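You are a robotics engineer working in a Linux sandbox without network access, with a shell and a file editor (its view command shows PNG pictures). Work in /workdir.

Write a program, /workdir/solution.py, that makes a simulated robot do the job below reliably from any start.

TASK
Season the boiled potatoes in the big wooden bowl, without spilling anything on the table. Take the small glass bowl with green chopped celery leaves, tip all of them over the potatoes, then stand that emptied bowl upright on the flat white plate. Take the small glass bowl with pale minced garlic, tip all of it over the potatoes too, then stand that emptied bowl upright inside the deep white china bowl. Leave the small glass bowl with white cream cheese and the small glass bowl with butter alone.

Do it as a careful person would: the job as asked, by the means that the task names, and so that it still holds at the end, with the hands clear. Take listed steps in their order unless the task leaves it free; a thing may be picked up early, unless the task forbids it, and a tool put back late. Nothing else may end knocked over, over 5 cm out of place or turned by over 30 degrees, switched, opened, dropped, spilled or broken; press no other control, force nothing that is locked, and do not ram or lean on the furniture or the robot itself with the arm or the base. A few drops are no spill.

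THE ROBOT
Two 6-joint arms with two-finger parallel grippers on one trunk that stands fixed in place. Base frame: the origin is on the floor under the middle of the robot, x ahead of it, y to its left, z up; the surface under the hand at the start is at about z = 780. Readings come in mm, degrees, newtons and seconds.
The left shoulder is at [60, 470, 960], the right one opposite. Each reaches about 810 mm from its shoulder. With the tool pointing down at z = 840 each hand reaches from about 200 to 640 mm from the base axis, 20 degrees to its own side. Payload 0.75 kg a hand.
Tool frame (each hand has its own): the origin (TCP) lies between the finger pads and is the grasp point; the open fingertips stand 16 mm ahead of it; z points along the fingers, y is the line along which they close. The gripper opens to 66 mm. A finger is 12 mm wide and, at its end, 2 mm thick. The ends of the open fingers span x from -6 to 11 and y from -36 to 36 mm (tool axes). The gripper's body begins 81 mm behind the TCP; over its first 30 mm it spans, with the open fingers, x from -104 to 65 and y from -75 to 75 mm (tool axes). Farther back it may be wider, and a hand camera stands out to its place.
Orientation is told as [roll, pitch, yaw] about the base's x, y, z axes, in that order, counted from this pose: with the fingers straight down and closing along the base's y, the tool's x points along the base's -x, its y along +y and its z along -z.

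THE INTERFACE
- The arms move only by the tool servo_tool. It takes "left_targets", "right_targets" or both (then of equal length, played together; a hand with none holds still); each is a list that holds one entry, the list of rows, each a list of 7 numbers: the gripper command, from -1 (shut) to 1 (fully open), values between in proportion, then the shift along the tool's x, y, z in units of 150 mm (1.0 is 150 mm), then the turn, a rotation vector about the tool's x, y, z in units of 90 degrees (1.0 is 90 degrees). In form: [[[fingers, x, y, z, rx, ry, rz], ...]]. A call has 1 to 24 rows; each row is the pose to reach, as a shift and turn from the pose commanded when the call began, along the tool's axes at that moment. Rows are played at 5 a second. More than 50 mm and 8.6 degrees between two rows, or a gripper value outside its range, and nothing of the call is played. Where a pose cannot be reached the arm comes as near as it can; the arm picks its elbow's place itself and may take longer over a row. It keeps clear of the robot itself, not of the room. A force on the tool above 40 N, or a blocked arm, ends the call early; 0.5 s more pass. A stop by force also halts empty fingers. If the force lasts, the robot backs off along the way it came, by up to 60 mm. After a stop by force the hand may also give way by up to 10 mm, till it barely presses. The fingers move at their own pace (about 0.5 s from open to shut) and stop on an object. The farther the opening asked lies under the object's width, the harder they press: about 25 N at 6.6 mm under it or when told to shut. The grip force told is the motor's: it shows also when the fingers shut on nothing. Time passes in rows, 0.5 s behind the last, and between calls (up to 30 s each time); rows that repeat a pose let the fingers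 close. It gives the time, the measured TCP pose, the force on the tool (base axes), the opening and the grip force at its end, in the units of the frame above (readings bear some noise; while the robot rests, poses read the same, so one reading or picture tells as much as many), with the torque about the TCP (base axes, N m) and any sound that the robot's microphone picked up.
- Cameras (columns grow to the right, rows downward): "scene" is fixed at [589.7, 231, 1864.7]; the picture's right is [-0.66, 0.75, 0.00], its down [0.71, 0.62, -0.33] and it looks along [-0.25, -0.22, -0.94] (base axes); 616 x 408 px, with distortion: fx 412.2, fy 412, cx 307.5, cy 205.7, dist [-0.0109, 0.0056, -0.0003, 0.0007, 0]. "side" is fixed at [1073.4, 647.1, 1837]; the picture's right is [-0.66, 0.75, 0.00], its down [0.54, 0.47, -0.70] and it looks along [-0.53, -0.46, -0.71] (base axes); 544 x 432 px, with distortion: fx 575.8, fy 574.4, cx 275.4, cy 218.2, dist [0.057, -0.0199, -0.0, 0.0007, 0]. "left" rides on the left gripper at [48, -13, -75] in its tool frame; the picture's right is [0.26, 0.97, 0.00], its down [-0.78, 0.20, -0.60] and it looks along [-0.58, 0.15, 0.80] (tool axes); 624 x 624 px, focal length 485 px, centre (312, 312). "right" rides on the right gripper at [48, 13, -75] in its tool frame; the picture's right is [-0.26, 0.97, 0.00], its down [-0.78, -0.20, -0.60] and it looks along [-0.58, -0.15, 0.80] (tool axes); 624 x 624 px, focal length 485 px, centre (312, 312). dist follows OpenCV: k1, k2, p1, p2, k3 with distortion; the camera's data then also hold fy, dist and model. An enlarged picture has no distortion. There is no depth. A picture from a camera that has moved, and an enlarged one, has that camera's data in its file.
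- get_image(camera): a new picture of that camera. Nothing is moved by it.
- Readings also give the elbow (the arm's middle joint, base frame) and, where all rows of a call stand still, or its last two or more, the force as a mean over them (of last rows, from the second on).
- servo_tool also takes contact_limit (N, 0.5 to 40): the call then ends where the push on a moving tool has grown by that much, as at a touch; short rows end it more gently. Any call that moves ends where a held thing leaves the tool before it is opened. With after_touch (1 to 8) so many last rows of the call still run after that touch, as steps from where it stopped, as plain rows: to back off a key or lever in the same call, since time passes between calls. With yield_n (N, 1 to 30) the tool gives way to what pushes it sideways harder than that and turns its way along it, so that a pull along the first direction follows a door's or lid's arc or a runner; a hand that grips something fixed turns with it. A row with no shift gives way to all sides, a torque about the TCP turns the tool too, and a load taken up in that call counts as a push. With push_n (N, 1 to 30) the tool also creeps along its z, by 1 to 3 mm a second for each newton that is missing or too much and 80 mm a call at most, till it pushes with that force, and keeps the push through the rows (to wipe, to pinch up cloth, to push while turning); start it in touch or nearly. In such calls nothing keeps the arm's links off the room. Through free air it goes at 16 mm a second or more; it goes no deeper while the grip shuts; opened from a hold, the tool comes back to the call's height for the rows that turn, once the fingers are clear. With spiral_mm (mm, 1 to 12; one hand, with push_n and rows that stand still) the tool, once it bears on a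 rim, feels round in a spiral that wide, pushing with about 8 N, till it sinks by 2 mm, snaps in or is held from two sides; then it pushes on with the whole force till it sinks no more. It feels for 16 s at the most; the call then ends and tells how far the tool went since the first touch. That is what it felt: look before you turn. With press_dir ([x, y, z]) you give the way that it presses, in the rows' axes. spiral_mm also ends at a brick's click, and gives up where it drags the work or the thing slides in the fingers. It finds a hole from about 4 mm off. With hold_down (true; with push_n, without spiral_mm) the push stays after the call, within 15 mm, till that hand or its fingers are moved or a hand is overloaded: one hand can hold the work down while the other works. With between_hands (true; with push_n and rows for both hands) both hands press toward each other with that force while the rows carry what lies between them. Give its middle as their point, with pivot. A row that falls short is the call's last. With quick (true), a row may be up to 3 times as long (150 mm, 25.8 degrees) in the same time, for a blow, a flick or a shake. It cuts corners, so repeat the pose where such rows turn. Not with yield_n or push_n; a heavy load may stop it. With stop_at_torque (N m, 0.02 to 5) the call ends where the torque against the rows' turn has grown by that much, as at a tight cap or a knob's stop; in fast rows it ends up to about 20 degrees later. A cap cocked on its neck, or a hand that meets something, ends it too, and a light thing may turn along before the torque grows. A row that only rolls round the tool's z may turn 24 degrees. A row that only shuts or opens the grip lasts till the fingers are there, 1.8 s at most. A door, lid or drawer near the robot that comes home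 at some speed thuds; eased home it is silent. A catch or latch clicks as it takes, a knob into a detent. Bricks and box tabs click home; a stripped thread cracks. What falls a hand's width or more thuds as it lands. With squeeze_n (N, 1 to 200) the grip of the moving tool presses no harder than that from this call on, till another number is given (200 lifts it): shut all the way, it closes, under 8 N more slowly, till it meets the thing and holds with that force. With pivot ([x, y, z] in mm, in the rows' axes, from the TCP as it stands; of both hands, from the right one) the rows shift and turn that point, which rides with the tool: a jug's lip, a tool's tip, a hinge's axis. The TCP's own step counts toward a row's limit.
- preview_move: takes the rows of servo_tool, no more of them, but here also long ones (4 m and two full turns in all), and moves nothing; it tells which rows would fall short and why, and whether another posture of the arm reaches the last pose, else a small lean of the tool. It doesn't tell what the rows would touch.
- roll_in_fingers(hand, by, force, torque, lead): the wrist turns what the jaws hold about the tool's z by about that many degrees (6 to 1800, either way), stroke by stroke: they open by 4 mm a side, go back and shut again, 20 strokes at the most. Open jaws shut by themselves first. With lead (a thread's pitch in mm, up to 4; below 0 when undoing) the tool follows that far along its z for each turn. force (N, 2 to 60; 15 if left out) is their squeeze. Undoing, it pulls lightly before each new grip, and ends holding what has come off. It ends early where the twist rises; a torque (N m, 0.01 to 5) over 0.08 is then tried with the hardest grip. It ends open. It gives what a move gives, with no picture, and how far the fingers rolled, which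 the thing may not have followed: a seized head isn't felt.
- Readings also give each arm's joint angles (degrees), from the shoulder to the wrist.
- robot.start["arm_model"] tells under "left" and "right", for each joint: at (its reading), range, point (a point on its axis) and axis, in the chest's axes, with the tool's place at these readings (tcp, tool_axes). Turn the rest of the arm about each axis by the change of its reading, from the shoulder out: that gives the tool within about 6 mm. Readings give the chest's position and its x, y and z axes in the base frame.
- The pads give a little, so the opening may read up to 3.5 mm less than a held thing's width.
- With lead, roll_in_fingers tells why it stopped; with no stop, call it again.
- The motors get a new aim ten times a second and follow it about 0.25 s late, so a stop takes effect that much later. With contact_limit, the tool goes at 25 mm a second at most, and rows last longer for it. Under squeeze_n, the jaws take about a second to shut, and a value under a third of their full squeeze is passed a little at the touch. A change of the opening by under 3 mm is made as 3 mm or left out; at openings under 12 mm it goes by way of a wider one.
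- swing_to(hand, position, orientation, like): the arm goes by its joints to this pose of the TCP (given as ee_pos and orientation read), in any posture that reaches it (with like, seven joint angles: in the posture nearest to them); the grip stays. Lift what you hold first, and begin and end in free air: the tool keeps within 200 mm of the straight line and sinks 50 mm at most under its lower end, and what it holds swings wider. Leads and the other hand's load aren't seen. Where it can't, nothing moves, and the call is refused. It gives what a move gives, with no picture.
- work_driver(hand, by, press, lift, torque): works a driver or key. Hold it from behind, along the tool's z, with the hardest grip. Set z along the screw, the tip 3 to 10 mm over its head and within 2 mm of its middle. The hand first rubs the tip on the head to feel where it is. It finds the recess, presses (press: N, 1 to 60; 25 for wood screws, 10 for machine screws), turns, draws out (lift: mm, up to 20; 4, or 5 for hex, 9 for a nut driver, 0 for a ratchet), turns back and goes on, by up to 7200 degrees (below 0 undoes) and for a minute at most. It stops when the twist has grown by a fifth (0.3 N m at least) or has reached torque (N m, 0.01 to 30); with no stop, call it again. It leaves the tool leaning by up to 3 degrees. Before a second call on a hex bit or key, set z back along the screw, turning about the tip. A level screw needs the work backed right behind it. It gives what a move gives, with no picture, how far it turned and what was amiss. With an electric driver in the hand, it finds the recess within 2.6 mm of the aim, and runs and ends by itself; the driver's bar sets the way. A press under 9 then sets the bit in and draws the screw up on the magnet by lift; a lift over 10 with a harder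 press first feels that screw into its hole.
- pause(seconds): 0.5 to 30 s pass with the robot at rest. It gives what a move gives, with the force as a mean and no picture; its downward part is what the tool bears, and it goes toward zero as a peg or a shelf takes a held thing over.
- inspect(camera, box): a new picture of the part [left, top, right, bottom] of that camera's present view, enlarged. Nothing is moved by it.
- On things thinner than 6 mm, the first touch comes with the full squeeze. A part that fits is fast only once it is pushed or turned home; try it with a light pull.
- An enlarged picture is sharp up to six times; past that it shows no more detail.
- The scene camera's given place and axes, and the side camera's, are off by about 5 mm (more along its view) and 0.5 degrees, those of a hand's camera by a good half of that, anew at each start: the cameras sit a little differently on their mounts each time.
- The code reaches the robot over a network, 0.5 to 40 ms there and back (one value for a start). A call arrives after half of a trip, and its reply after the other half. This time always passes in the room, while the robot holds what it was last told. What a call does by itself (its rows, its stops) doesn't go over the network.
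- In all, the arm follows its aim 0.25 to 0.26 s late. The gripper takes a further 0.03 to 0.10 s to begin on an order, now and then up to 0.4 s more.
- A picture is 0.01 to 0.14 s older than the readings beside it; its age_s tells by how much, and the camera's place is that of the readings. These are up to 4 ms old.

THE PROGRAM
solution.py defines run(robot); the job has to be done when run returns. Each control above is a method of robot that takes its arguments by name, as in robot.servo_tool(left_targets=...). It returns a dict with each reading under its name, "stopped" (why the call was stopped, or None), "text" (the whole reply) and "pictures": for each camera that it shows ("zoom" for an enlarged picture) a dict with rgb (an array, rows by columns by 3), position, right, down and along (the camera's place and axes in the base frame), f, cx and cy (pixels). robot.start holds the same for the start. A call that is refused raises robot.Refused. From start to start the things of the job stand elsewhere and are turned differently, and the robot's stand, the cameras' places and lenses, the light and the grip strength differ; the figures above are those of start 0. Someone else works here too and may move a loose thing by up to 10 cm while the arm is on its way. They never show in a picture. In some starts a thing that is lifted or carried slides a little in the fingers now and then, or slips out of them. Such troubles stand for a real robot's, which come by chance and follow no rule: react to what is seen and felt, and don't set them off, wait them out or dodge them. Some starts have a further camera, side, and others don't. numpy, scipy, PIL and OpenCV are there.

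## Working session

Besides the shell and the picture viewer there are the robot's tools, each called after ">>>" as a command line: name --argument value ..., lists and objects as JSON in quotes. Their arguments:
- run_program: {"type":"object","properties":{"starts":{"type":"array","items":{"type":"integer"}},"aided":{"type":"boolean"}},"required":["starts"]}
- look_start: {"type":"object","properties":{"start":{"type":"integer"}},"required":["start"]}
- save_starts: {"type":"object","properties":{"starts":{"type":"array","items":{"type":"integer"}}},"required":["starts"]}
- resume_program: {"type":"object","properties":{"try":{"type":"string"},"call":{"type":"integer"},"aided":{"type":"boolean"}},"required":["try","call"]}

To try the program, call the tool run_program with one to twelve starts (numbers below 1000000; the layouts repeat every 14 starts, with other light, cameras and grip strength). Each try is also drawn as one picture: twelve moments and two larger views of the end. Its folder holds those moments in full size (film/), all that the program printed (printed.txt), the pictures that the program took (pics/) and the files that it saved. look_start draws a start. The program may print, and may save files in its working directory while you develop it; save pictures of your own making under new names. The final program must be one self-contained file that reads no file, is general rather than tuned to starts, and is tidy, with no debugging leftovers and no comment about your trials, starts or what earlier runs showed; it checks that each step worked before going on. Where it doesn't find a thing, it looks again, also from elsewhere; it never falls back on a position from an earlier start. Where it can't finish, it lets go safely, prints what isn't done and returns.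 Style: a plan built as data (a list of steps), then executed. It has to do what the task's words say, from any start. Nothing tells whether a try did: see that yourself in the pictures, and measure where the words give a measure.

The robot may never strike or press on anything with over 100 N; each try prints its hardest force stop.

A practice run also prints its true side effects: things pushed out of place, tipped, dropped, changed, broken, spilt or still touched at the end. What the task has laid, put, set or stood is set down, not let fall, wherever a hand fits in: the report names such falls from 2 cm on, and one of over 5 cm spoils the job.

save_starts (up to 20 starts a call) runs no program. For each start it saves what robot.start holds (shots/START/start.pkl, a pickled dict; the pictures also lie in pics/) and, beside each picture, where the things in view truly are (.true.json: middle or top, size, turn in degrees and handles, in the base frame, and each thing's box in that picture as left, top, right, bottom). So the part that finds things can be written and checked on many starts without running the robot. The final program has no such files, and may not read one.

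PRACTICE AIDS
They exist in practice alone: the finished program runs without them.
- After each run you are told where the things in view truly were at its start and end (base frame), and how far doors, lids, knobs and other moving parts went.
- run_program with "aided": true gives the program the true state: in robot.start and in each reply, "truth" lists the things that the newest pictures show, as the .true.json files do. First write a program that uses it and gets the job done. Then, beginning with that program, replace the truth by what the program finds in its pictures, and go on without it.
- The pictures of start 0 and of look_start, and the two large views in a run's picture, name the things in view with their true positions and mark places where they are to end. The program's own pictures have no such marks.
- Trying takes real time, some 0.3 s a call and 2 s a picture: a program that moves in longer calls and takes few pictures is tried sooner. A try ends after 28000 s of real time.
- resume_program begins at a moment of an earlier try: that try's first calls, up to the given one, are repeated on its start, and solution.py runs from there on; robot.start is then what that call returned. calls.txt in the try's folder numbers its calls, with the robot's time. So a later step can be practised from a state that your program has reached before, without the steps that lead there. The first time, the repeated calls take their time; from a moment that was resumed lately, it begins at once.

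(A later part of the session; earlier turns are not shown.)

```bash
cd /workdir && ls dev && cat dev/build.sh && cat dev/p1.py
```

```text
after.py
aim.py
ba.py
base.py
build.sh
cmp.py
collect.py
dep.py
dep2.py
e1.py
e2.py
e3.py
e4.py
e5.py
e6.py
e7.py
e7v.py
e8.py
e9.py
empty.py
ends.py
fault.py
final_043.py
force_left.py
g1.py
g2.py
g3.py
g4.py
g5.py
hook.py
k1.py
k2.py
k3.py
l1.py
l2.py
l3.py
left.py
lg.sh
lib.py
marg.py
old
old2
old3
p1.py
p1_prev.py
p2.py
p2_043.py
p3.py
p3_043.py
pairs.py
probe.py
probeh.py
probev.py
rs.py
show.py
shut.py
shut2.py
shutv.py
slide.py
specks.py
stray.py
t1.py
t2.py
t3.py
t4.py
t5.py
t6.py
t7.py
tang.py
tilt.py
v.py
v1.py
v2.py
v3.py
v4.py
v5.py
v6.py
v7.py
vis.py
when.py
when2.py
when3.py
cd /workdir
cat dev/p1.py dev/p2.py dev/p3.py > solution.py
[ "$1" = dev ] && cat dev/hook.py >> solution.py
python3 -c "import solution" && wc -l solution.py
"""Season the potatoes from two small glass bowls, and stand each emptied bowl where it belongs.

A glass bowl is wider than the jaws, so it is pinched by its wall and emptied by rolling the wrist.
The fixed cameras tell roughly where things are; the hand's camera guides the last centimetres.
Lengths are in mm, angles in degrees, places in the base frame.
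"""
from dataclasses import dataclass

import cv2
import numpy as np
from scipy.optimize import least_squares
from scipy.signal import fftconvolve
from scipy.spatial import Delaunay
from scipy.spatial.transform import Rotation


# ---------------------------------------------------------------- the things and the plan

TABLE = 780.0


@dataclass(frozen=True)
class Vessel:
    """A round vessel, known by the size of its rim and by what shows inside it.
    Its flat floor lies that high over the table, and leaves that much room round a glass bowl's foot."""
    name: str
    radius: float
    height: float
    inside: str
    floor: float = 0.0
    room: float = 0.0

    @property
    def rim_z(self):
        return TABLE + self.height

    @property
    def tight(self):
        """Whether a hand that holds a glass bowl barely fits in."""
        return self.room < 15

    @property
    def leafy(self):
        """Whether what it holds is thin enough to get between a finger and its wall."""
        return self.inside == "green"


CELERY = Vessel("celery bowl", 43.5, 41.0, "green")
GARLIC = Vessel("garlic bowl", 43.5, 41.0, "pale grains")
WOOD = Vessel("wooden bowl", 147.0, 84.0, "brown")
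PLATE = Vessel("white plate", 99.0, 19.0, "white", floor=6.0, room=35.0)
CHINA = Vessel("china bowl", 74.0, 67.0, "white", floor=8.0, room=7.0)
JUG = Vessel("milk jug", 42.0, 41.0, "milk")
GLASS_RADIUS, GLASS_HEIGHT = CELERY.radius, CELERY.height
GLASS_FOOT = 25.0       # radius of a glass bowl's foot
GLASS_FLARE = 17.0      # lean of its wall
FILL_Z = TABLE + 20.0   # level of what it holds


@dataclass(frozen=True)
class Step:
    action: str
    glass: Vessel
    target: Vessel
    words: str


PLAN = [
    Step("take", CELERY, PLATE, "take the celery bowl"),
    Step("tip", CELERY, WOOD, "tip the celery over the potatoes"),
    Step("stand", CELERY, PLATE, "stand the celery bowl on the plate"),
    Step("take", GARLIC, CHINA, "take the garlic bowl"),
    Step("tip", GARLIC, WOOD, "tip the garlic over the potatoes"),
    Step("stand", GARLIC, CHINA, "stand the garlic bowl in the china bowl"),
    Step("check", CELERY, PLATE, "see that the celery bowl is still on the plate"),
    Step("check", GARLIC, CHINA, "see that the garlic bowl is still in the china bowl"),
]


class Setback(Exception):
    """A step did not work out, and may be tried again."""


# ---------------------------------------------------------------- geometry

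UP = np.array([0.0, 0.0, 1.0])
FLAT = np.array([1.0, 1.0, 0.0])
TOOL_DOWN = np.diag([-1.0, 1.0, -1.0])


def unit(v):
    return np.asarray(v, float) / np.linalg.norm(v)


def turn(vector):
    return Rotation.from_rotvec(np.asarray(vector, float), degrees=True).as_matrix()


def turn_vector(matrix):
    return Rotation.from_matrix(matrix).as_rotvec(degrees=True)


def heading(angle):
    return np.array([np.cos(np.radians(angle)), np.sin(np.radians(angle)), 0.0])


def bearing(v):
    return np.degrees(np.arctan2(v[1], v[0]))


def angle_between(a, b):
    return np.degrees(np.arccos(np.clip(unit(a) @ unit(b), -1, 1)))


def apart(a, b):
    """Distance of two places as seen from above."""
    return np.linalg.norm((np.asarray(a) - b)[..., :2], axis=-1)


def at_height(place, z):
    return np.array([place[0], place[1], z])


def spokes(normal, count):
    first = unit(np.cross([0.0, 1.0, 0.0] if abs(normal[1]) < 0.9 else [1.0, 0.0, 0.0], normal))
    angles = np.linspace(0, 2 * np.pi, count, endpoint=False)
    return np.outer(np.cos(angles), first) + np.outer(np.sin(angles), np.cross(normal, first))


def subdivide(start, poses, stride, twist):
    """Poses (place, axes) that lead from start through the given ones in small steps."""
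    steps = []
    for (p0, r0), (p1, r1) in zip([start] + poses, poses):
        w = turn_vector(r0.T @ r1)
        n = max(1, int(np.ceil(max(np.linalg.norm(p1 - p0) / stride, np.linalg.norm(w) / twist))))
        steps += [(p0 + (p1 - p0) * k / n, r0 @ turn(w * k / n)) for k in range(1, n + 1)]
    return steps


# ---------------------------------------------------------------- reading pictures

# Corners of a finger, in tool axes from the middle of its pad.
FINGER = np.array([[x, y, z] for xs, back, z in (((-4.0, 7.0), 2.5, 18.0), ((-17.0, 15.0), 26.0, -30.0), ((-24.0, 24.0), 36.0, -60.0))
                   for x in xs for y in (-2.0, back)])


class View:
    """A picture and the camera that took it; shift corrects the camera's place, in its own axes."""

    def __init__(self, picture, shift=(0.0, 0.0, 0.0), white=None):
        self.rgb = np.asarray(picture["rgb"], np.float32)
        self.axes = np.array([picture["right"], picture["down"], picture["along"]], float)
        self.place = np.asarray(picture["position"], float) + np.asarray(shift) @ self.axes
        self.focal = np.array([picture["f"], picture.get("fy", picture["f"])], float)
        self.centre = np.array([picture["cx"], picture["cy"]], float)
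        self.dist = np.asarray(picture.get("dist", np.zeros(5)), float)
        self.size = np.array(self.rgb.shape[1::-1])
        self.white = self.colour_cast() if white is None else white
        self.masked = np.zeros(self.rgb.shape[:2], np.uint8)

    def colour_cast(self):
        pixels = self.rgb.reshape(-1, 3)[::3] + 1
        top = pixels.max(1)
        greys = pixels[(pixels.min(1) > 0.72 * top) & (top > 50) & (top < 250)]
        if len(greys) < 100:
            return np.ones(3, np.float32)
        greys = greys[greys.mean(1) >= np.median(greys.mean(1))]
        return np.median(greys / greys.mean(1, keepdims=True), 0)

    def project(self, points):
        seen = (np.asarray(points, float) - self.place) @ self.axes.T
        depth = np.maximum(seen[..., 2], 1e-3)
        x, y = np.clip(seen[..., 0] / depth, -3, 3), np.clip(seen[..., 1] / depth, -3, 3)
        k1, k2, p1, p2, k3 = self.dist
        r2 = np.minimum(x * x + y * y, 1.5)
        gain = 1 + r2 * (k1 + r2 * (k2 + r2 * k3))
        u = x * gain + 2 * p1 * x * y + p2 * (r2 + 2 * x * x)
        v = y * gain + 2 * p2 * x * y + p1 * (r2 + 2 * y * y)
        return np.stack([u, v], -1) * self.focal + self.centre - 0.5

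    def pixel_size(self, place):
        return np.linalg.norm(place - self.place) / self.focal[0]

    def mask(self, outline):
        cv2.fillPoly(self.masked, [np.rint(outline).astype(np.int32)], 1)

    def mask_fingers(self, place, axes, gap):
        """Hide the part of a hand's picture that the fingers take up."""
        for side in (1, -1):
            corners = place + ((FINGER + [0.0, gap / 2, 0.0]) * [1, side, 1]) @ axes.T
            self.mask(cv2.convexHull(self.project(corners).astype(np.float32))[:, 0])

    def sample(self, points, blur=0.0):
        """The colours at a grid of places, and which of these places are in view."""
        uv = self.project(points).astype(np.float32)
        image = cv2.GaussianBlur(self.rgb, (0, 0), blur) if blur > 0.3 else self.rgb
        colours = cv2.remap(image, uv[..., 0], uv[..., 1], cv2.INTER_LINEAR, borderMode=cv2.BORDER_REPLICATE)
        free = cv2.remap(self.masked, uv[..., 0], uv[..., 1], cv2.INTER_NEAREST) == 0
        return colours, free & ((uv >= 1) & (uv <= self.size - 2)).all(-1)

    def plan(self, centre, half, step):
        """A level square about centre, as seen from straight above: places, colours, in view."""
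        ticks = np.arange(-half, half + step / 2, step)
        grid = centre + np.stack(np.meshgrid(ticks, ticks, 0.0), -1)[:, :, 0]
        return (grid, *self.sample(grid, 0.4 * step / self.pixel_size(centre)))


def colour_mask(kind, image, white):
    """Where a plan shows that kind of stuff; pale grains show at a step of 1 mm."""
    image = (image + 4) / white
    level = np.log(image.mean(-1))
    tint = np.log(cv2.GaussianBlur(image, (0, 0), 1.5))
    yellow, red = (tint[..., 0] + tint[..., 1]) / 2 - tint[..., 2], tint[..., 0] - tint[..., 1]
    grain = cv2.GaussianBlur(np.abs(level - cv2.GaussianBlur(level, (0, 0), 1.6)), (0, 0), 1.5)
    return {
        "green": (yellow > 0.35) & (red < 0.03),
        "pale grains": (yellow > 0.06) & (yellow < 0.28) & (np.abs(red) < 0.08) & (grain > 0.03) & (level > np.log(70)),
        "brown": (yellow > 0.35) & (red > 0.25),
        "white": (np.abs(yellow) < 0.2) & (np.abs(red) < 0.12) & (level > np.log(55)),
        "milk": (np.abs(yellow) < 0.12) & (grain < 0.015) & (level > np.log(130)),
        "purple": (yellow < -0.12) & (red > 0.06) & (level > np.log(45)),
    }[kind]


def share_within(mask, outer, inner=0.0):
    """For each pixel, the share of the mask in a ring about it."""
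    ticks = np.arange(-int(outer), int(outer) + 1)
    distance = np.hypot(*np.meshgrid(ticks, ticks))
    kernel = ((distance <= outer) & (distance >= inner)).astype(float)
    return fftconvolve(mask.astype(float), kernel / kernel.sum(), mode="same")


def edge_field(image, valid, floor=0.08):
    """Edges as complex numbers: twice their direction, and a strength that levels off at 1."""
    level = np.sqrt(cv2.GaussianBlur(image, (0, 0), 0.8) + 10)
    slope = (cv2.Sobel(level, cv2.CV_32F, 1, 0) + 1j * cv2.Sobel(level, cv2.CV_32F, 0, 1)) / 8
    field = (slope ** 2).mean(-1) / ((np.abs(slope) ** 2).mean(-1) + floor ** 2)
    return field * cv2.erode(valid.astype(np.uint8), np.ones((5, 5), np.uint8))


def ring_scores(field, radius, width):
    """For each pixel, the share of a circle about it along which edges run."""
    reach = int(radius + 3 * width + 1)
    ticks = np.arange(-reach, reach + 1)
    offset = ticks[None, :] + 1j * ticks[:, None]
    weight = np.exp(-0.5 * ((np.abs(offset) - radius) / width) ** 2)
    kernel = weight * np.exp(-2j * np.angle(offset)) / weight.sum()
    return fftconvolve(field, kernel.astype(np.complex64), mode="same").real


def peak(scores, grid):
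    at = np.unravel_index(scores.argmax(), scores.shape)
    return float(scores[at]), grid[at]


def match_vessel(view, vessel, guess, reach, step=2.0, least=1.0):
    """Score and middle of the best rim of a large vessel within reach of guess.
    A rim is judged by the part that is in view, as long as that is the least share of it."""
    grid, image, valid = view.plan(guess, reach + vessel.radius + 10, step)
    radius = vessel.radius / step
    scores = ring_scores(edge_field(image, valid), radius, 0.9)
    scores /= np.maximum(share_within(valid, radius + 1, radius - 1), least)
    band = (0.95 * radius, 0.7 * radius)
    inside = share_within(colour_mask(vessel.inside, image, view.white) & valid, *band)
    inside /= np.maximum(share_within(valid, *band), least / 2)
    return peak(scores * np.clip(inside / 0.4, 0, 1) * (apart(grid, guess) <= reach), grid)


def match_filling(view, glass, guess, reach, wood):
    """Share and middle of the patch outside the wooden bowl that looks most like that bowl's filling."""
    grid, image, valid = view.plan(at_height(guess, FILL_Z), reach + 25, 1.0)
    share = share_within(colour_mask(glass.inside, image, view.white) & valid, 22)
    return peak(share * (apart(grid, guess) <= reach) * (apart(grid, wood) > WOOD.radius), grid)


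def match_ring(view, guess, reach):
    """Score and middle of the best ring of a glass bowl's size, in a picture from afar."""
    grid, image, valid = view.plan(guess, reach + GLASS_RADIUS + 8, 1.0)
    scores = ring_scores(edge_field(image, valid), GLASS_RADIUS - 1, 1.0)
    return peak(scores * (apart(grid, guess) <= reach), grid)


def match_glass(view, guess, reach, spread):
    """Score and middle of a level glass rim in a close picture; its apparent size gives its distance."""
    step = 0.6
    grid, image, valid = view.plan(guess, reach + GLASS_RADIUS * (1 + spread) + 8, step)
    field = edge_field(image, valid)
    near = np.linalg.norm(grid - guess, axis=-1) <= reach
    radii = np.arange(1 - spread, 1 + spread + 0.06, 0.018) * GLASS_RADIUS
    rings = [ring_scores(field, r / step - 1.2, 1.3) for r in radii]
    best = (0.0, guess)
    for radius, ring, beyond in zip(radii, rings, rings[3:]):
        score, centre = peak((ring - 0.6 * np.maximum(beyond, 0)) * near, grid)
        if score > best[0]:
            best = (score, view.place + (centre - view.place) * GLASS_RADIUS / radius)
    return best


def shows_leftovers(view, glass, rim):
    """Whether a glass bowl that stands on something white holds a spot that is yellower or greener than its ground."""
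    grid, image, valid = view.plan(rim - GLASS_HEIGHT / 2 * UP, 1.6 * GLASS_RADIUS, 0.5)
    outline = view.project(np.concatenate([rim + (GLASS_RADIUS + 1) * spokes(UP, 40),
                                           rim - GLASS_HEIGHT * UP + GLASS_FOOT * spokes(UP, 40)]))
    inside = valid & (Delaunay(outline).find_simplex(view.project(grid)) >= 0)
    tint = np.log(cv2.GaussianBlur(image, (0, 0), 1.5) + 4)
    red, green, blue = np.moveaxis(tint - np.median(tint[inside], 0), -1, 0)
    yellow = np.clip(64 + 250 * (green - blue - np.maximum(red - green, 0)), 0, 255).astype(np.uint8)
    spots = cv2.erode((yellow / 250 - cv2.medianBlur(yellow, 41) / 250), cv2.getStructuringElement(cv2.MORPH_ELLIPSE, (7, 7)))
    return spots[inside].max() > (0.2 if glass.leafy else 0.036)


def filling_pattern(view, rim, axes, half):
    """The fine pattern of a held bowl's filling, much the same in any light; axes are those of the bowl."""
    ticks = np.arange(-half, half, 0.3)
    image, valid = view.sample(rim + (np.stack(np.meshgrid(ticks, ticks, 0.0), -1)[:, :, 0] - 25 * UP) @ axes.T)
    level = np.log(cv2.GaussianBlur(image.mean(-1), (0, 0), 1.0) + 10)
    edges = np.log(np.hypot(cv2.Sobel(level, cv2.CV_32F, 1, 0), cv2.Sobel(level, cv2.CV_32F, 0, 1)) + 0.05)
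    return (edges - cv2.GaussianBlur(edges, (0, 0), 5)) * cv2.erode(valid.astype(np.uint8), np.ones((9, 9), np.uint8))


def trace_rim(view, centre, normal, window):
    """Points of the outermost clear edge near a glass rim, on up to 120 spokes."""
    rays = spokes(normal, 600)
    pixel = view.pixel_size(centre)
    radii = GLASS_RADIUS + np.arange(-window - 2 * pixel, window + 2 * pixel, pixel / 2)
    strip, valid = view.sample(centre + radii[:, None, None] * rays)
    level = cv2.GaussianBlur(np.sqrt(strip + 10), (0, 0), sigmaX=2.0, sigmaY=1.4)
    across, along = (np.sqrt((np.gradient(level, axis=axis) ** 2).mean(-1)) for axis in (0, 1))
    along *= (pixel / 2) / (2 * np.pi * GLASS_RADIUS / len(rays))
    points = []
    for k in range(0, len(rays), 5):
        g = across[:, k]
        edges = [i for i in range(3, len(g) - 3)
                 if g[i - 1] <= g[i] > g[i + 1] and g[i] > max(0.03, 0.35 * g.max(), 2 * along[i, k])]
        if edges and valid[:, k].all():
            points.append(centre + radii[edges[-1]] * rays[k])
    return np.array(points).reshape(-1, 3)


def fit_glass(view, centre, slack):
    """Refine the rim of a standing glass bowl: the share of it that was traced, its middle and its axis.
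    Its height (mm) and tilt (degrees) stay about within slack."""
    def circle(x):
        return centre + x[:3], turn([x[3], x[4], 0.0]) @ UP

    def misses(x, rays):
        middle, normal = circle(x)
        hits = view.place + rays * (((middle - view.place) @ normal) / (rays @ normal))[:, None]
        return np.linalg.norm(hits - middle, axis=1) - GLASS_RADIUS

    def residuals(x, rays, scale):
        miss = misses(x, rays) / scale
        return np.concatenate([np.sign(miss) * np.sqrt(np.log1p(miss ** 2)), x / [30.0, 30.0, slack, slack, slack]])

    x = np.zeros(5)
    for window in (3.0, 2.0, 1.2):
        rays = trace_rim(view, *circle(x), window) - view.place
        if len(rays) < 12:
            return (0.0, *circle(x))
        x = least_squares(residuals, x, args=(rays, 0.2 * window)).x
    return (np.sum(np.abs(misses(x, rays)) < 0.42) / 120, *circle(x))


# Outline edges near the tip of one open finger, in tool axes; the other finger mirrors them.
FINGER_EDGES = np.array([[[-2.9, 33.0, 16.0], [6.7, 33.0, 16.0]],
                         [[-2.9, 33.0, 16.0], [-14.4, 33.0, -35.0]],
                         [[6.7, 34.6, 16.0], [12.3, 50.7, -15.0]]])


def match_fingers(picture, place, axes):
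    """Score and shift of a hand's camera on its mount, from where it shows the open fingers."""
    view = View(picture)
    edges = np.concatenate([FINGER_EDGES, FINGER_EDGES * [1, -1, 1]])
    t = np.linspace(0.06, 0.94, 24)[:, None]
    seen = (place + (edges[:, None, 0] * (1 - t) + edges[:, None, 1] * t) @ axes.T - view.place) @ view.axes.T

    def pixels(shifts):
        d = seen - shifts[..., None, None, :]
        return d[..., :2] / d[..., 2:] * view.focal + view.centre - 0.5

    runs = np.diff(pixels(np.zeros(3))[:, [0, -1]], axis=1)[:, 0]
    field = edge_field(view.rgb, view.masked == 0, 0.15)
    aligned = [(-field * np.exp(-2j * np.arctan2(run[1], run[0]))).real for run in runs]
    score, shift = 0.0, np.zeros(3)
    for blur, ticks in ((2.5, np.linspace(-11, 11, 31)), (1.0, np.linspace(-1.2, 1.2, 13))):
        shifts = shift + np.stack(np.meshgrid(ticks, ticks, ticks), -1).reshape(-1, 3)
        uv = np.clip(np.rint(pixels(shifts)).astype(int), 0, view.size - 1)
        scores = [cv2.GaussianBlur(m, (0, 0), blur)[uv[:, k, :, 1], uv[:, k, :, 0]].mean(-1) for k, m in enumerate(aligned)]
        score, shift = peak(np.mean(scores, 0), shifts)
    return score, shift
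```

```bash
cd /workdir && cat dev/p2.py
```

```text
# ---------------------------------------------------------------- the arms

JAW_SPAN = 66.0
PARKED = np.array([-30.0, 5.0, 75.0, 0.0, 100.0, 60.0])
SAG = 20.0        # how far a rising hand stays under its command
STIFFNESS = 1.2   # N for each mm that a hand is kept from its command
SQUEEZE = 16.0    # N; a harder one would jerk a bowl that sags in the fingers, and toss its filling
TOUCH = 1.0       # N; so light a squeeze lets the fingers glide along a glass wall


class Linkage:
    """Kinematics of one arm: turntable, shoulder, elbow and a spherical wrist."""

    def __init__(self, model, chest, sense):
        points = np.array(model["point"]) + chest
        self.sense = sense
        self.shoulder = points[1]
        self.upper = np.linalg.norm(points[3] - points[1])
        self.fore = np.linalg.norm(points[5] - points[3])
        self.hand = np.linalg.norm(np.array(model["tcp"]) + chest - points[5])
        lean = bearing((points[3] - points[1]) @ np.stack([UP, heading(sense * model["at"][0])], 1))
        self.crank = lean - model["at"][1]
        self.limits = np.delete(np.array(model["range"]), 2, 0)

    @staticmethod
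    def forearm_axes(azimuth, rise):
        ahead = heading(azimuth) * np.cos(np.radians(rise)) + UP * np.sin(np.radians(rise))
        left = heading(azimuth + 90)
        return np.stack([np.cross(left, ahead), left, ahead], 1)

    def pose(self, q):
        azimuth, lean = self.sense * q[0], np.radians(q[1] + self.crank)
        elbow = self.shoulder + self.upper * (heading(azimuth) * np.sin(lean) + UP * np.cos(lean))
        forearm = self.forearm_axes(azimuth, 90 - q[1] - q[2])
        wrist = Rotation.from_euler("ZYZ", [self.sense * q[3], q[4], self.sense * q[5]], degrees=True)
        axes = forearm @ wrist.as_matrix()
        return elbow + self.fore * forearm[:, 2] + self.hand * axes[:, 2], axes

    def wrist(self, place, axes):
        """The wrist's place relative to the shoulder."""
        return place - self.hand * axes[:, 2] - self.shoulder

    def joints(self, place, axes):
        """Joint angles with the elbow up and the wrist bent forward; None beyond reach."""
        wrist = self.wrist(place, axes)
        out, span = np.hypot(*wrist[:2]), np.linalg.norm(wrist)
        if not 60 < span < self.upper + self.fore - 2:
            return None
        lean = np.arctan2(out, wrist[2]) - np.arccos((self.upper ** 2 + span ** 2 - self.fore ** 2) / (2 * self.upper * span))
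        rise = np.degrees(np.arctan2(wrist[2] - self.upper * np.cos(lean), out - self.upper * np.sin(lean)))
        m = self.forearm_axes(bearing(wrist), rise).T @ axes
        shoulder = np.degrees(lean) - self.crank
        return np.array([self.sense * bearing(wrist), shoulder, 90 - shoulder - rise, self.sense * bearing(m[:, 2]),
                         angle_between(m[:, 2], UP), self.sense * bearing([-m[2, 0], m[2, 1]])])

    def margin(self, poses):
        """Degrees that a run of close poses keeps from limits and singular postures; below 0 it fails."""
        q = [self.joints(*pose) for pose in poses]
        if any(row is None for row in q):
            return -1.0
        q = np.array(q)
        if np.abs(np.diff(q, axis=0)).max(initial=0) > 45:
            return -1.0
        return min((q - self.limits[:, 0]).min() - 6, (self.limits[:, 1] - q).min() - 6, q[:, 4].min() - 12, q[:, 2].min() - 12)


class Arm:
    """One arm with its hand and camera. It keeps both the pose it read last and the pose it was told."""

    def __init__(self, robot, side):
        self.robot, self.side = robot, side
        self.sense = 1 if side == "right" else -1
        self.linkage = Linkage(robot.start["arm_model"][side], np.array(robot.start["chest position"]), self.sense)
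        self.trim = np.eye(3)  # turn from the hand's axes as they are read to its true ones
        self.read(robot.start)
        self.told = self.pose
        self.gap = JAW_SPAN
        self.mount_score, self.mount_shift = 0.0, np.zeros(3)
        self.rise = 0.0  # how much higher things are for this arm than they truly are

    def read(self, reply):
        self.place = np.array(reply[self.side + "_ee_pos"], float)
        self.axes = Rotation.from_euler("xyz", reply[self.side + "_orientation"], degrees=True).as_matrix() @ TOOL_DOWN @ self.trim
        self.joints = np.delete(np.array(reply[self.side + "_joint angles"], float), 2)
        self.force = np.array(reply[self.side + "_wrist_force"], float)
        self.opening = reply[self.side + "_opening"]

    @property
    def pose(self):
        return self.place, self.axes

    def play(self, poses, **options):
        """Play the poses, one a row."""
        for first in range(0, len(poses), 24):
            part = poses[first:first + 24]
            place, axes = self.told
            rows = [[2 * self.gap / JAW_SPAN - 1, *(self.trim @ axes.T @ (p - place) / 150).tolist(),
                     *(self.trim @ turn_vector(axes.T @ r) / 90).tolist()] for p, r in part]
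            reply = self.robot.servo_tool(**{self.side + "_targets": [rows]}, **options)
            self.read(reply)
            self.told = self.pose if reply["stopped"] else part[-1]
            if reply["stopped"]:
                raise Setback(f"the {self.side} arm was stopped: {reply['stopped']}")

    def follow(self, poses, stride=25.0, twist=7.0):
        self.play(subdivide(self.told, poses, stride, twist))

    def shift(self, offset, stride=25.0):
        self.follow([(self.told[0] + offset, self.told[1])], stride)

    def steer(self, place, axes, stride=12.0):
        """Bring the pose as read to this one, allowing for how far the arm now trails its command."""
        self.follow([(self.told[0] + place - self.place, axes @ self.axes.T @ self.told[1])], stride)

    def swing(self, joints):
        """Go by the joints to a posture, in an arch over the table."""
        shares = np.linspace(0, 1, int(np.abs(joints - self.joints).max() / 2) + 2)[1:]
        arch = np.array([0, -min(10.0, np.abs(joints - self.joints).max() / 6), 0, 0, 0, 0])
        fine = [self.linkage.pose(self.joints + s * (joints - self.joints) + np.sin(np.pi * s) * arch) for s in shares]
        fine = [(place, axes @ self.trim) for place, axes in fine]
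        poses = [self.told]
        for pose, following in zip(fine, fine[1:] + [None]):
            if following is None or len(subdivide(poses[-1], [following], 40.0, 8.0)) > 1:
                poses.append(pose)
        self.follow(poses[1:], 40.0, 8.0)

    def swing_to(self, place, axes):
        joints = self.linkage.joints(place, axes @ self.trim.T)
        if joints is None:
            raise Setback(f"the {self.side} arm can't reach there")
        self.swing(joints)

    def park(self):
        """Swing aside, out of the fixed cameras' view of the table."""
        if np.abs(self.joints - PARKED).max() > 12:
            self.gap = JAW_SPAN
            self.swing(PARKED)

    def resistance(self):
        """Grows, in mm of spring, as something keeps the hand from sinking."""
        return (self.place[2] - self.told[0][2] + self.force[2] / STIFFNESS) / 2

    def set_jaws(self, gap):
        self.gap = gap
        self.play([self.told] * 4, squeeze_n=200.0)

    def shut_jaws(self, squeeze):
        self.gap = 0.0
        self.play([self.told] * 7, squeeze_n=squeeze)

    def calibrate(self, picture):
        """Learn how the camera sits on its mount, if this picture shows the open fingers better than any before."""
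        score, shift = match_fingers(picture, *self.pose)
        if score > max(self.mount_score, 0.3):
            self.mount_score, self.mount_shift = score, shift

    def level(self, seen_up):
        """Correct the hand's axes by a thing that stands upright but looks tilted; gives the correcting turn."""
        correction = turn(np.degrees(np.cross(seen_up, UP)))
        change = self.axes.T @ correction @ self.axes
        self.trim, self.axes, self.told = self.trim @ change, self.axes @ change, (self.told[0], self.told[1] @ change)
        return correction

    def look(self):
        picture = dict(self.robot.get_image(camera=self.side)["pictures"][self.side])
        correction = self.axes @ self.trim @ self.axes.T
        picture["position"] = self.place + correction @ (picture["position"] - self.place)
        picture.update({axis: correction @ picture[axis] for axis in ("right", "down", "along")})
        if self.mount_score < 0.5 and self.opening > JAW_SPAN - 1:
            self.calibrate(picture)
        return View(picture, self.mount_shift)

    def look_past_fingers(self):
        view = self.look()
        view.mask_fingers(*self.pose, self.opening)
        return view


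# ---------------------------------------------------------------- planning the poses

# Corner points of the hand behind the fingers, in tool axes: finger roots, rail, both camera housings, wrist.
HAND_BODY = np.array([[x, y * sense, z] for sense in (1, -1) for x, y, z in (
    (-20, 40, -65), (35, 40, -65), (-22, 75, -81), (25, 75, -81), (-22, 75, -111), (25, 75, -111), (-22, 38, -81),
    (65, 25, -75), (65, 25, -111), (-63, 22, -105), (-104, 22, -93), (-113, 22, -116), (-85, 22, -135),
    (-35, 35, -150), (35, 35, -150), (-35, 35, -200), (35, 35, -200))], float)
# Points on the backs of the fingers, as they stand when they come and go.
FINGER_BACKS = np.array([[x, y * sense, z] for sense in (1, -1) for x in (-12, 12) for y, z in ((34, -28), (39, -58))], float)
STAND_FRONT, STAND_TOP = 175.0, 840.0  # the shelf that bears the arms
PAD = np.array([2.0, 0.0, 0.0])        # middle of the finger pads, in tool axes
GRIP_DEPTH = 10.0                      # of the grasp point under the rim
HOVER, NEAR = 105.0, 45.0              # heights over the grasp from which the hand looks
LIP = 25.0                             # of a glass bowl's lowest point over the wooden bowl's rim
FULL_TILT = 140.0                      # at which nothing stays in a glass bowl


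def clearance(points, obstacles):
    """Least distance of points from the table, the stand and upright cylinders (x, y, radius, top)."""
    room = min(points[:, 2].min() - TABLE,
               np.hypot(np.maximum(points[:, 0] - STAND_FRONT, 0), np.maximum(points[:, 2] - STAND_TOP, 0)).min())
    for x, y, radius, top in obstacles:
        beside, above = apart(points, np.array([x, y, 0.0])) - radius, points[:, 2] - top
        outside = np.hypot(np.maximum(beside, 0), np.maximum(above, 0))
        room = min(room, np.where(outside > 0, outside, np.maximum(beside, above)).min())
    return room


def hand_clearance(place, axes, obstacles):
    return clearance(place + np.concatenate([HAND_BODY, FINGER_BACKS]) @ axes.T, obstacles)


def carry_height(start, end, obstacles):
    """Height of a glass rim at which the bowl clears what stands along its way."""
    way = np.linspace(start, end, 30)
    tops = [top for x, y, radius, top in obstacles if apart(way, np.array([x, y, 0.0])).min() < radius + GLASS_RADIUS + 25]
    return max(tops + [TABLE + 60]) + GLASS_HEIGHT + 30


class Grip:
    """A pinch of a glass bowl's wall, that deep under the rim. The fingers point straight down the wall,
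    so that the pads lie flat on it and the squeeze can't twist the bowl."""

    def __init__(self, sense, depth=GRIP_DEPTH, flare=GLASS_FLARE):
        self.sense, self.depth = sense, depth
        self.level = turn([sense * flare, 0.0, 0.0]) @ turn(180 * UP) @ TOOL_DOWN  # tool axes for a level bowl at azimuth 0
        pinched = (GLASS_RADIUS - 2.5) * heading(-90 * sense) + depth * self.level[:, 2]
        self.centre, self.axis = PAD - pinched @ self.level, UP @ self.level  # of the rim, in tool axes

    def pattern(self, view, place, axes, half=14.0):
        return filling_pattern(view, self.rim(place, axes), axes @ self.level.T, half)

    def as_slid(self, pattern, view, place, axes):
        """This grip, or a shallower one for which a hand's picture shows that pattern of the filling better."""
        grips = [Grip(self.sense, self.depth - slide) for slide in range(0, 24, 2)]
        scores = [cv2.matchTemplate(grip.pattern(view, place, axes, 21.0), pattern, cv2.TM_CCOEFF_NORMED).max() for grip in grips]
        return grips[int(np.argmax(scores))] if max(scores) > 0.2 else self

    def upright(self, rim, azimuth):
        """The hand's pose for an upright bowl at rim, with the camera's side toward azimuth."""
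        return self.holding(rim, turn(UP * azimuth) @ self.level)

    def holding(self, rim, axes):
        return rim - axes @ self.centre, axes

    def overlooking(self, rim, azimuth):
        """The pose from which the camera sees a standing bowl between the open fingers."""
        axes = turn(UP * azimuth) @ self.level
        return rim - axes @ [-27.0, -6.0 * self.sense, HOVER + 5], axes

    def rim(self, place, axes):
        return place + axes @ self.centre

    def azimuth(self, axes):
        return bearing((axes @ self.level.T)[:, 0])


def choose_azimuth(arm, grip, rim, obstacles, start=None):
    """The best azimuth for an upright bowl at rim, with the fingers about on its near side; None if there is none."""
    toward = bearing(rim - arm.linkage.shoulder)
    best = (-np.inf, None)
    for swerve in range(-160, -15, 5):
        azimuth = toward + arm.sense * swerve
        low, high = grip.upright(rim, azimuth), grip.overlooking(rim, azimuth)
        way = subdivide(start, [high], 30.0, 8.0) if start else [high]
        margin = arm.linkage.margin(way + subdivide(high, [low], 30.0, 8.0))
        room = hand_clearance(*low, obstacles)
        if margin >= 0 and room >= -5:
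            best = max(best, (min(room, 22) + min(margin, 15) - 0.1 * abs(swerve + 80), azimuth))
    return best[1]


def pour_poses(arm, grip, aim, azimuth, spin, obstacles):
    """Poses that turn the bowl over with its lip above aim, and how far the stream falls short of aim.
    The fingers come to point toward azimuth, and the bowl spins under them, so that nothing runs past them."""
    poses, shortfall = [], 0.0
    for tilt in FULL_TILT * np.linspace(0, 1, 25) ** 1.3:
        spun = spin * (1 - np.exp(-tilt / 38))
        axes = turn(heading(azimuth - 90) * tilt) @ turn(UP * (azimuth - arm.sense * (90 + spun))) @ grip.level
        axis = axes @ grip.axis
        slope = np.hypot(*axis[:2])
        hang = max(GLASS_RADIUS * slope, GLASS_HEIGHT * axis[2] + (GLASS_FOOT + 6) * slope)
        rim = aim + UP * (LIP + hang + 1.5 * SAG * max(axis[2], 0)) - FLAT * axis * (10 + GLASS_RADIUS * axis[2])
        place = rim - axes @ grip.centre
        for _ in range(3):
            place = place + UP * max(0.0, 25 - hand_clearance(place, axes, obstacles))
        wrist = arm.linkage.wrist(place, axes)
        reach = np.sqrt(max((arm.linkage.upper + arm.linkage.fore - 45) ** 2 - wrist[2] ** 2, 0))
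        short = max(0.0, np.hypot(*wrist[:2]) - reach)
        poses.append((place - short * unit(FLAT * wrist), axes))
        shortfall = max(shortfall, short - 1.5 * max(0.0, 65 - tilt))
    return poses, shortfall


def choose_pour(arm, grip, aim, obstacles, start):
    """The best run of poses from an upright bowl to one turned over above aim; None if there is none."""
    toward = bearing(aim - arm.linkage.shoulder)
    best = (-np.inf, None)
    for swerve in (20, 28, 36, 44):
        for spin in (175, 150, 125):
            poses, shortfall = pour_poses(arm, grip, aim, toward + arm.sense * swerve, spin, obstacles)
            margin = arm.linkage.margin(subdivide(start, poses[:1], 30.0, 8.0) + poses)
            merit = min(margin, 10) - 0.3 * shortfall - 0.1 * poses[-3][0][2] + 0.1 * spin
            if margin >= 0 and shortfall < 80 and merit > best[0]:
                best = (merit, poses)
    return best[1]
```

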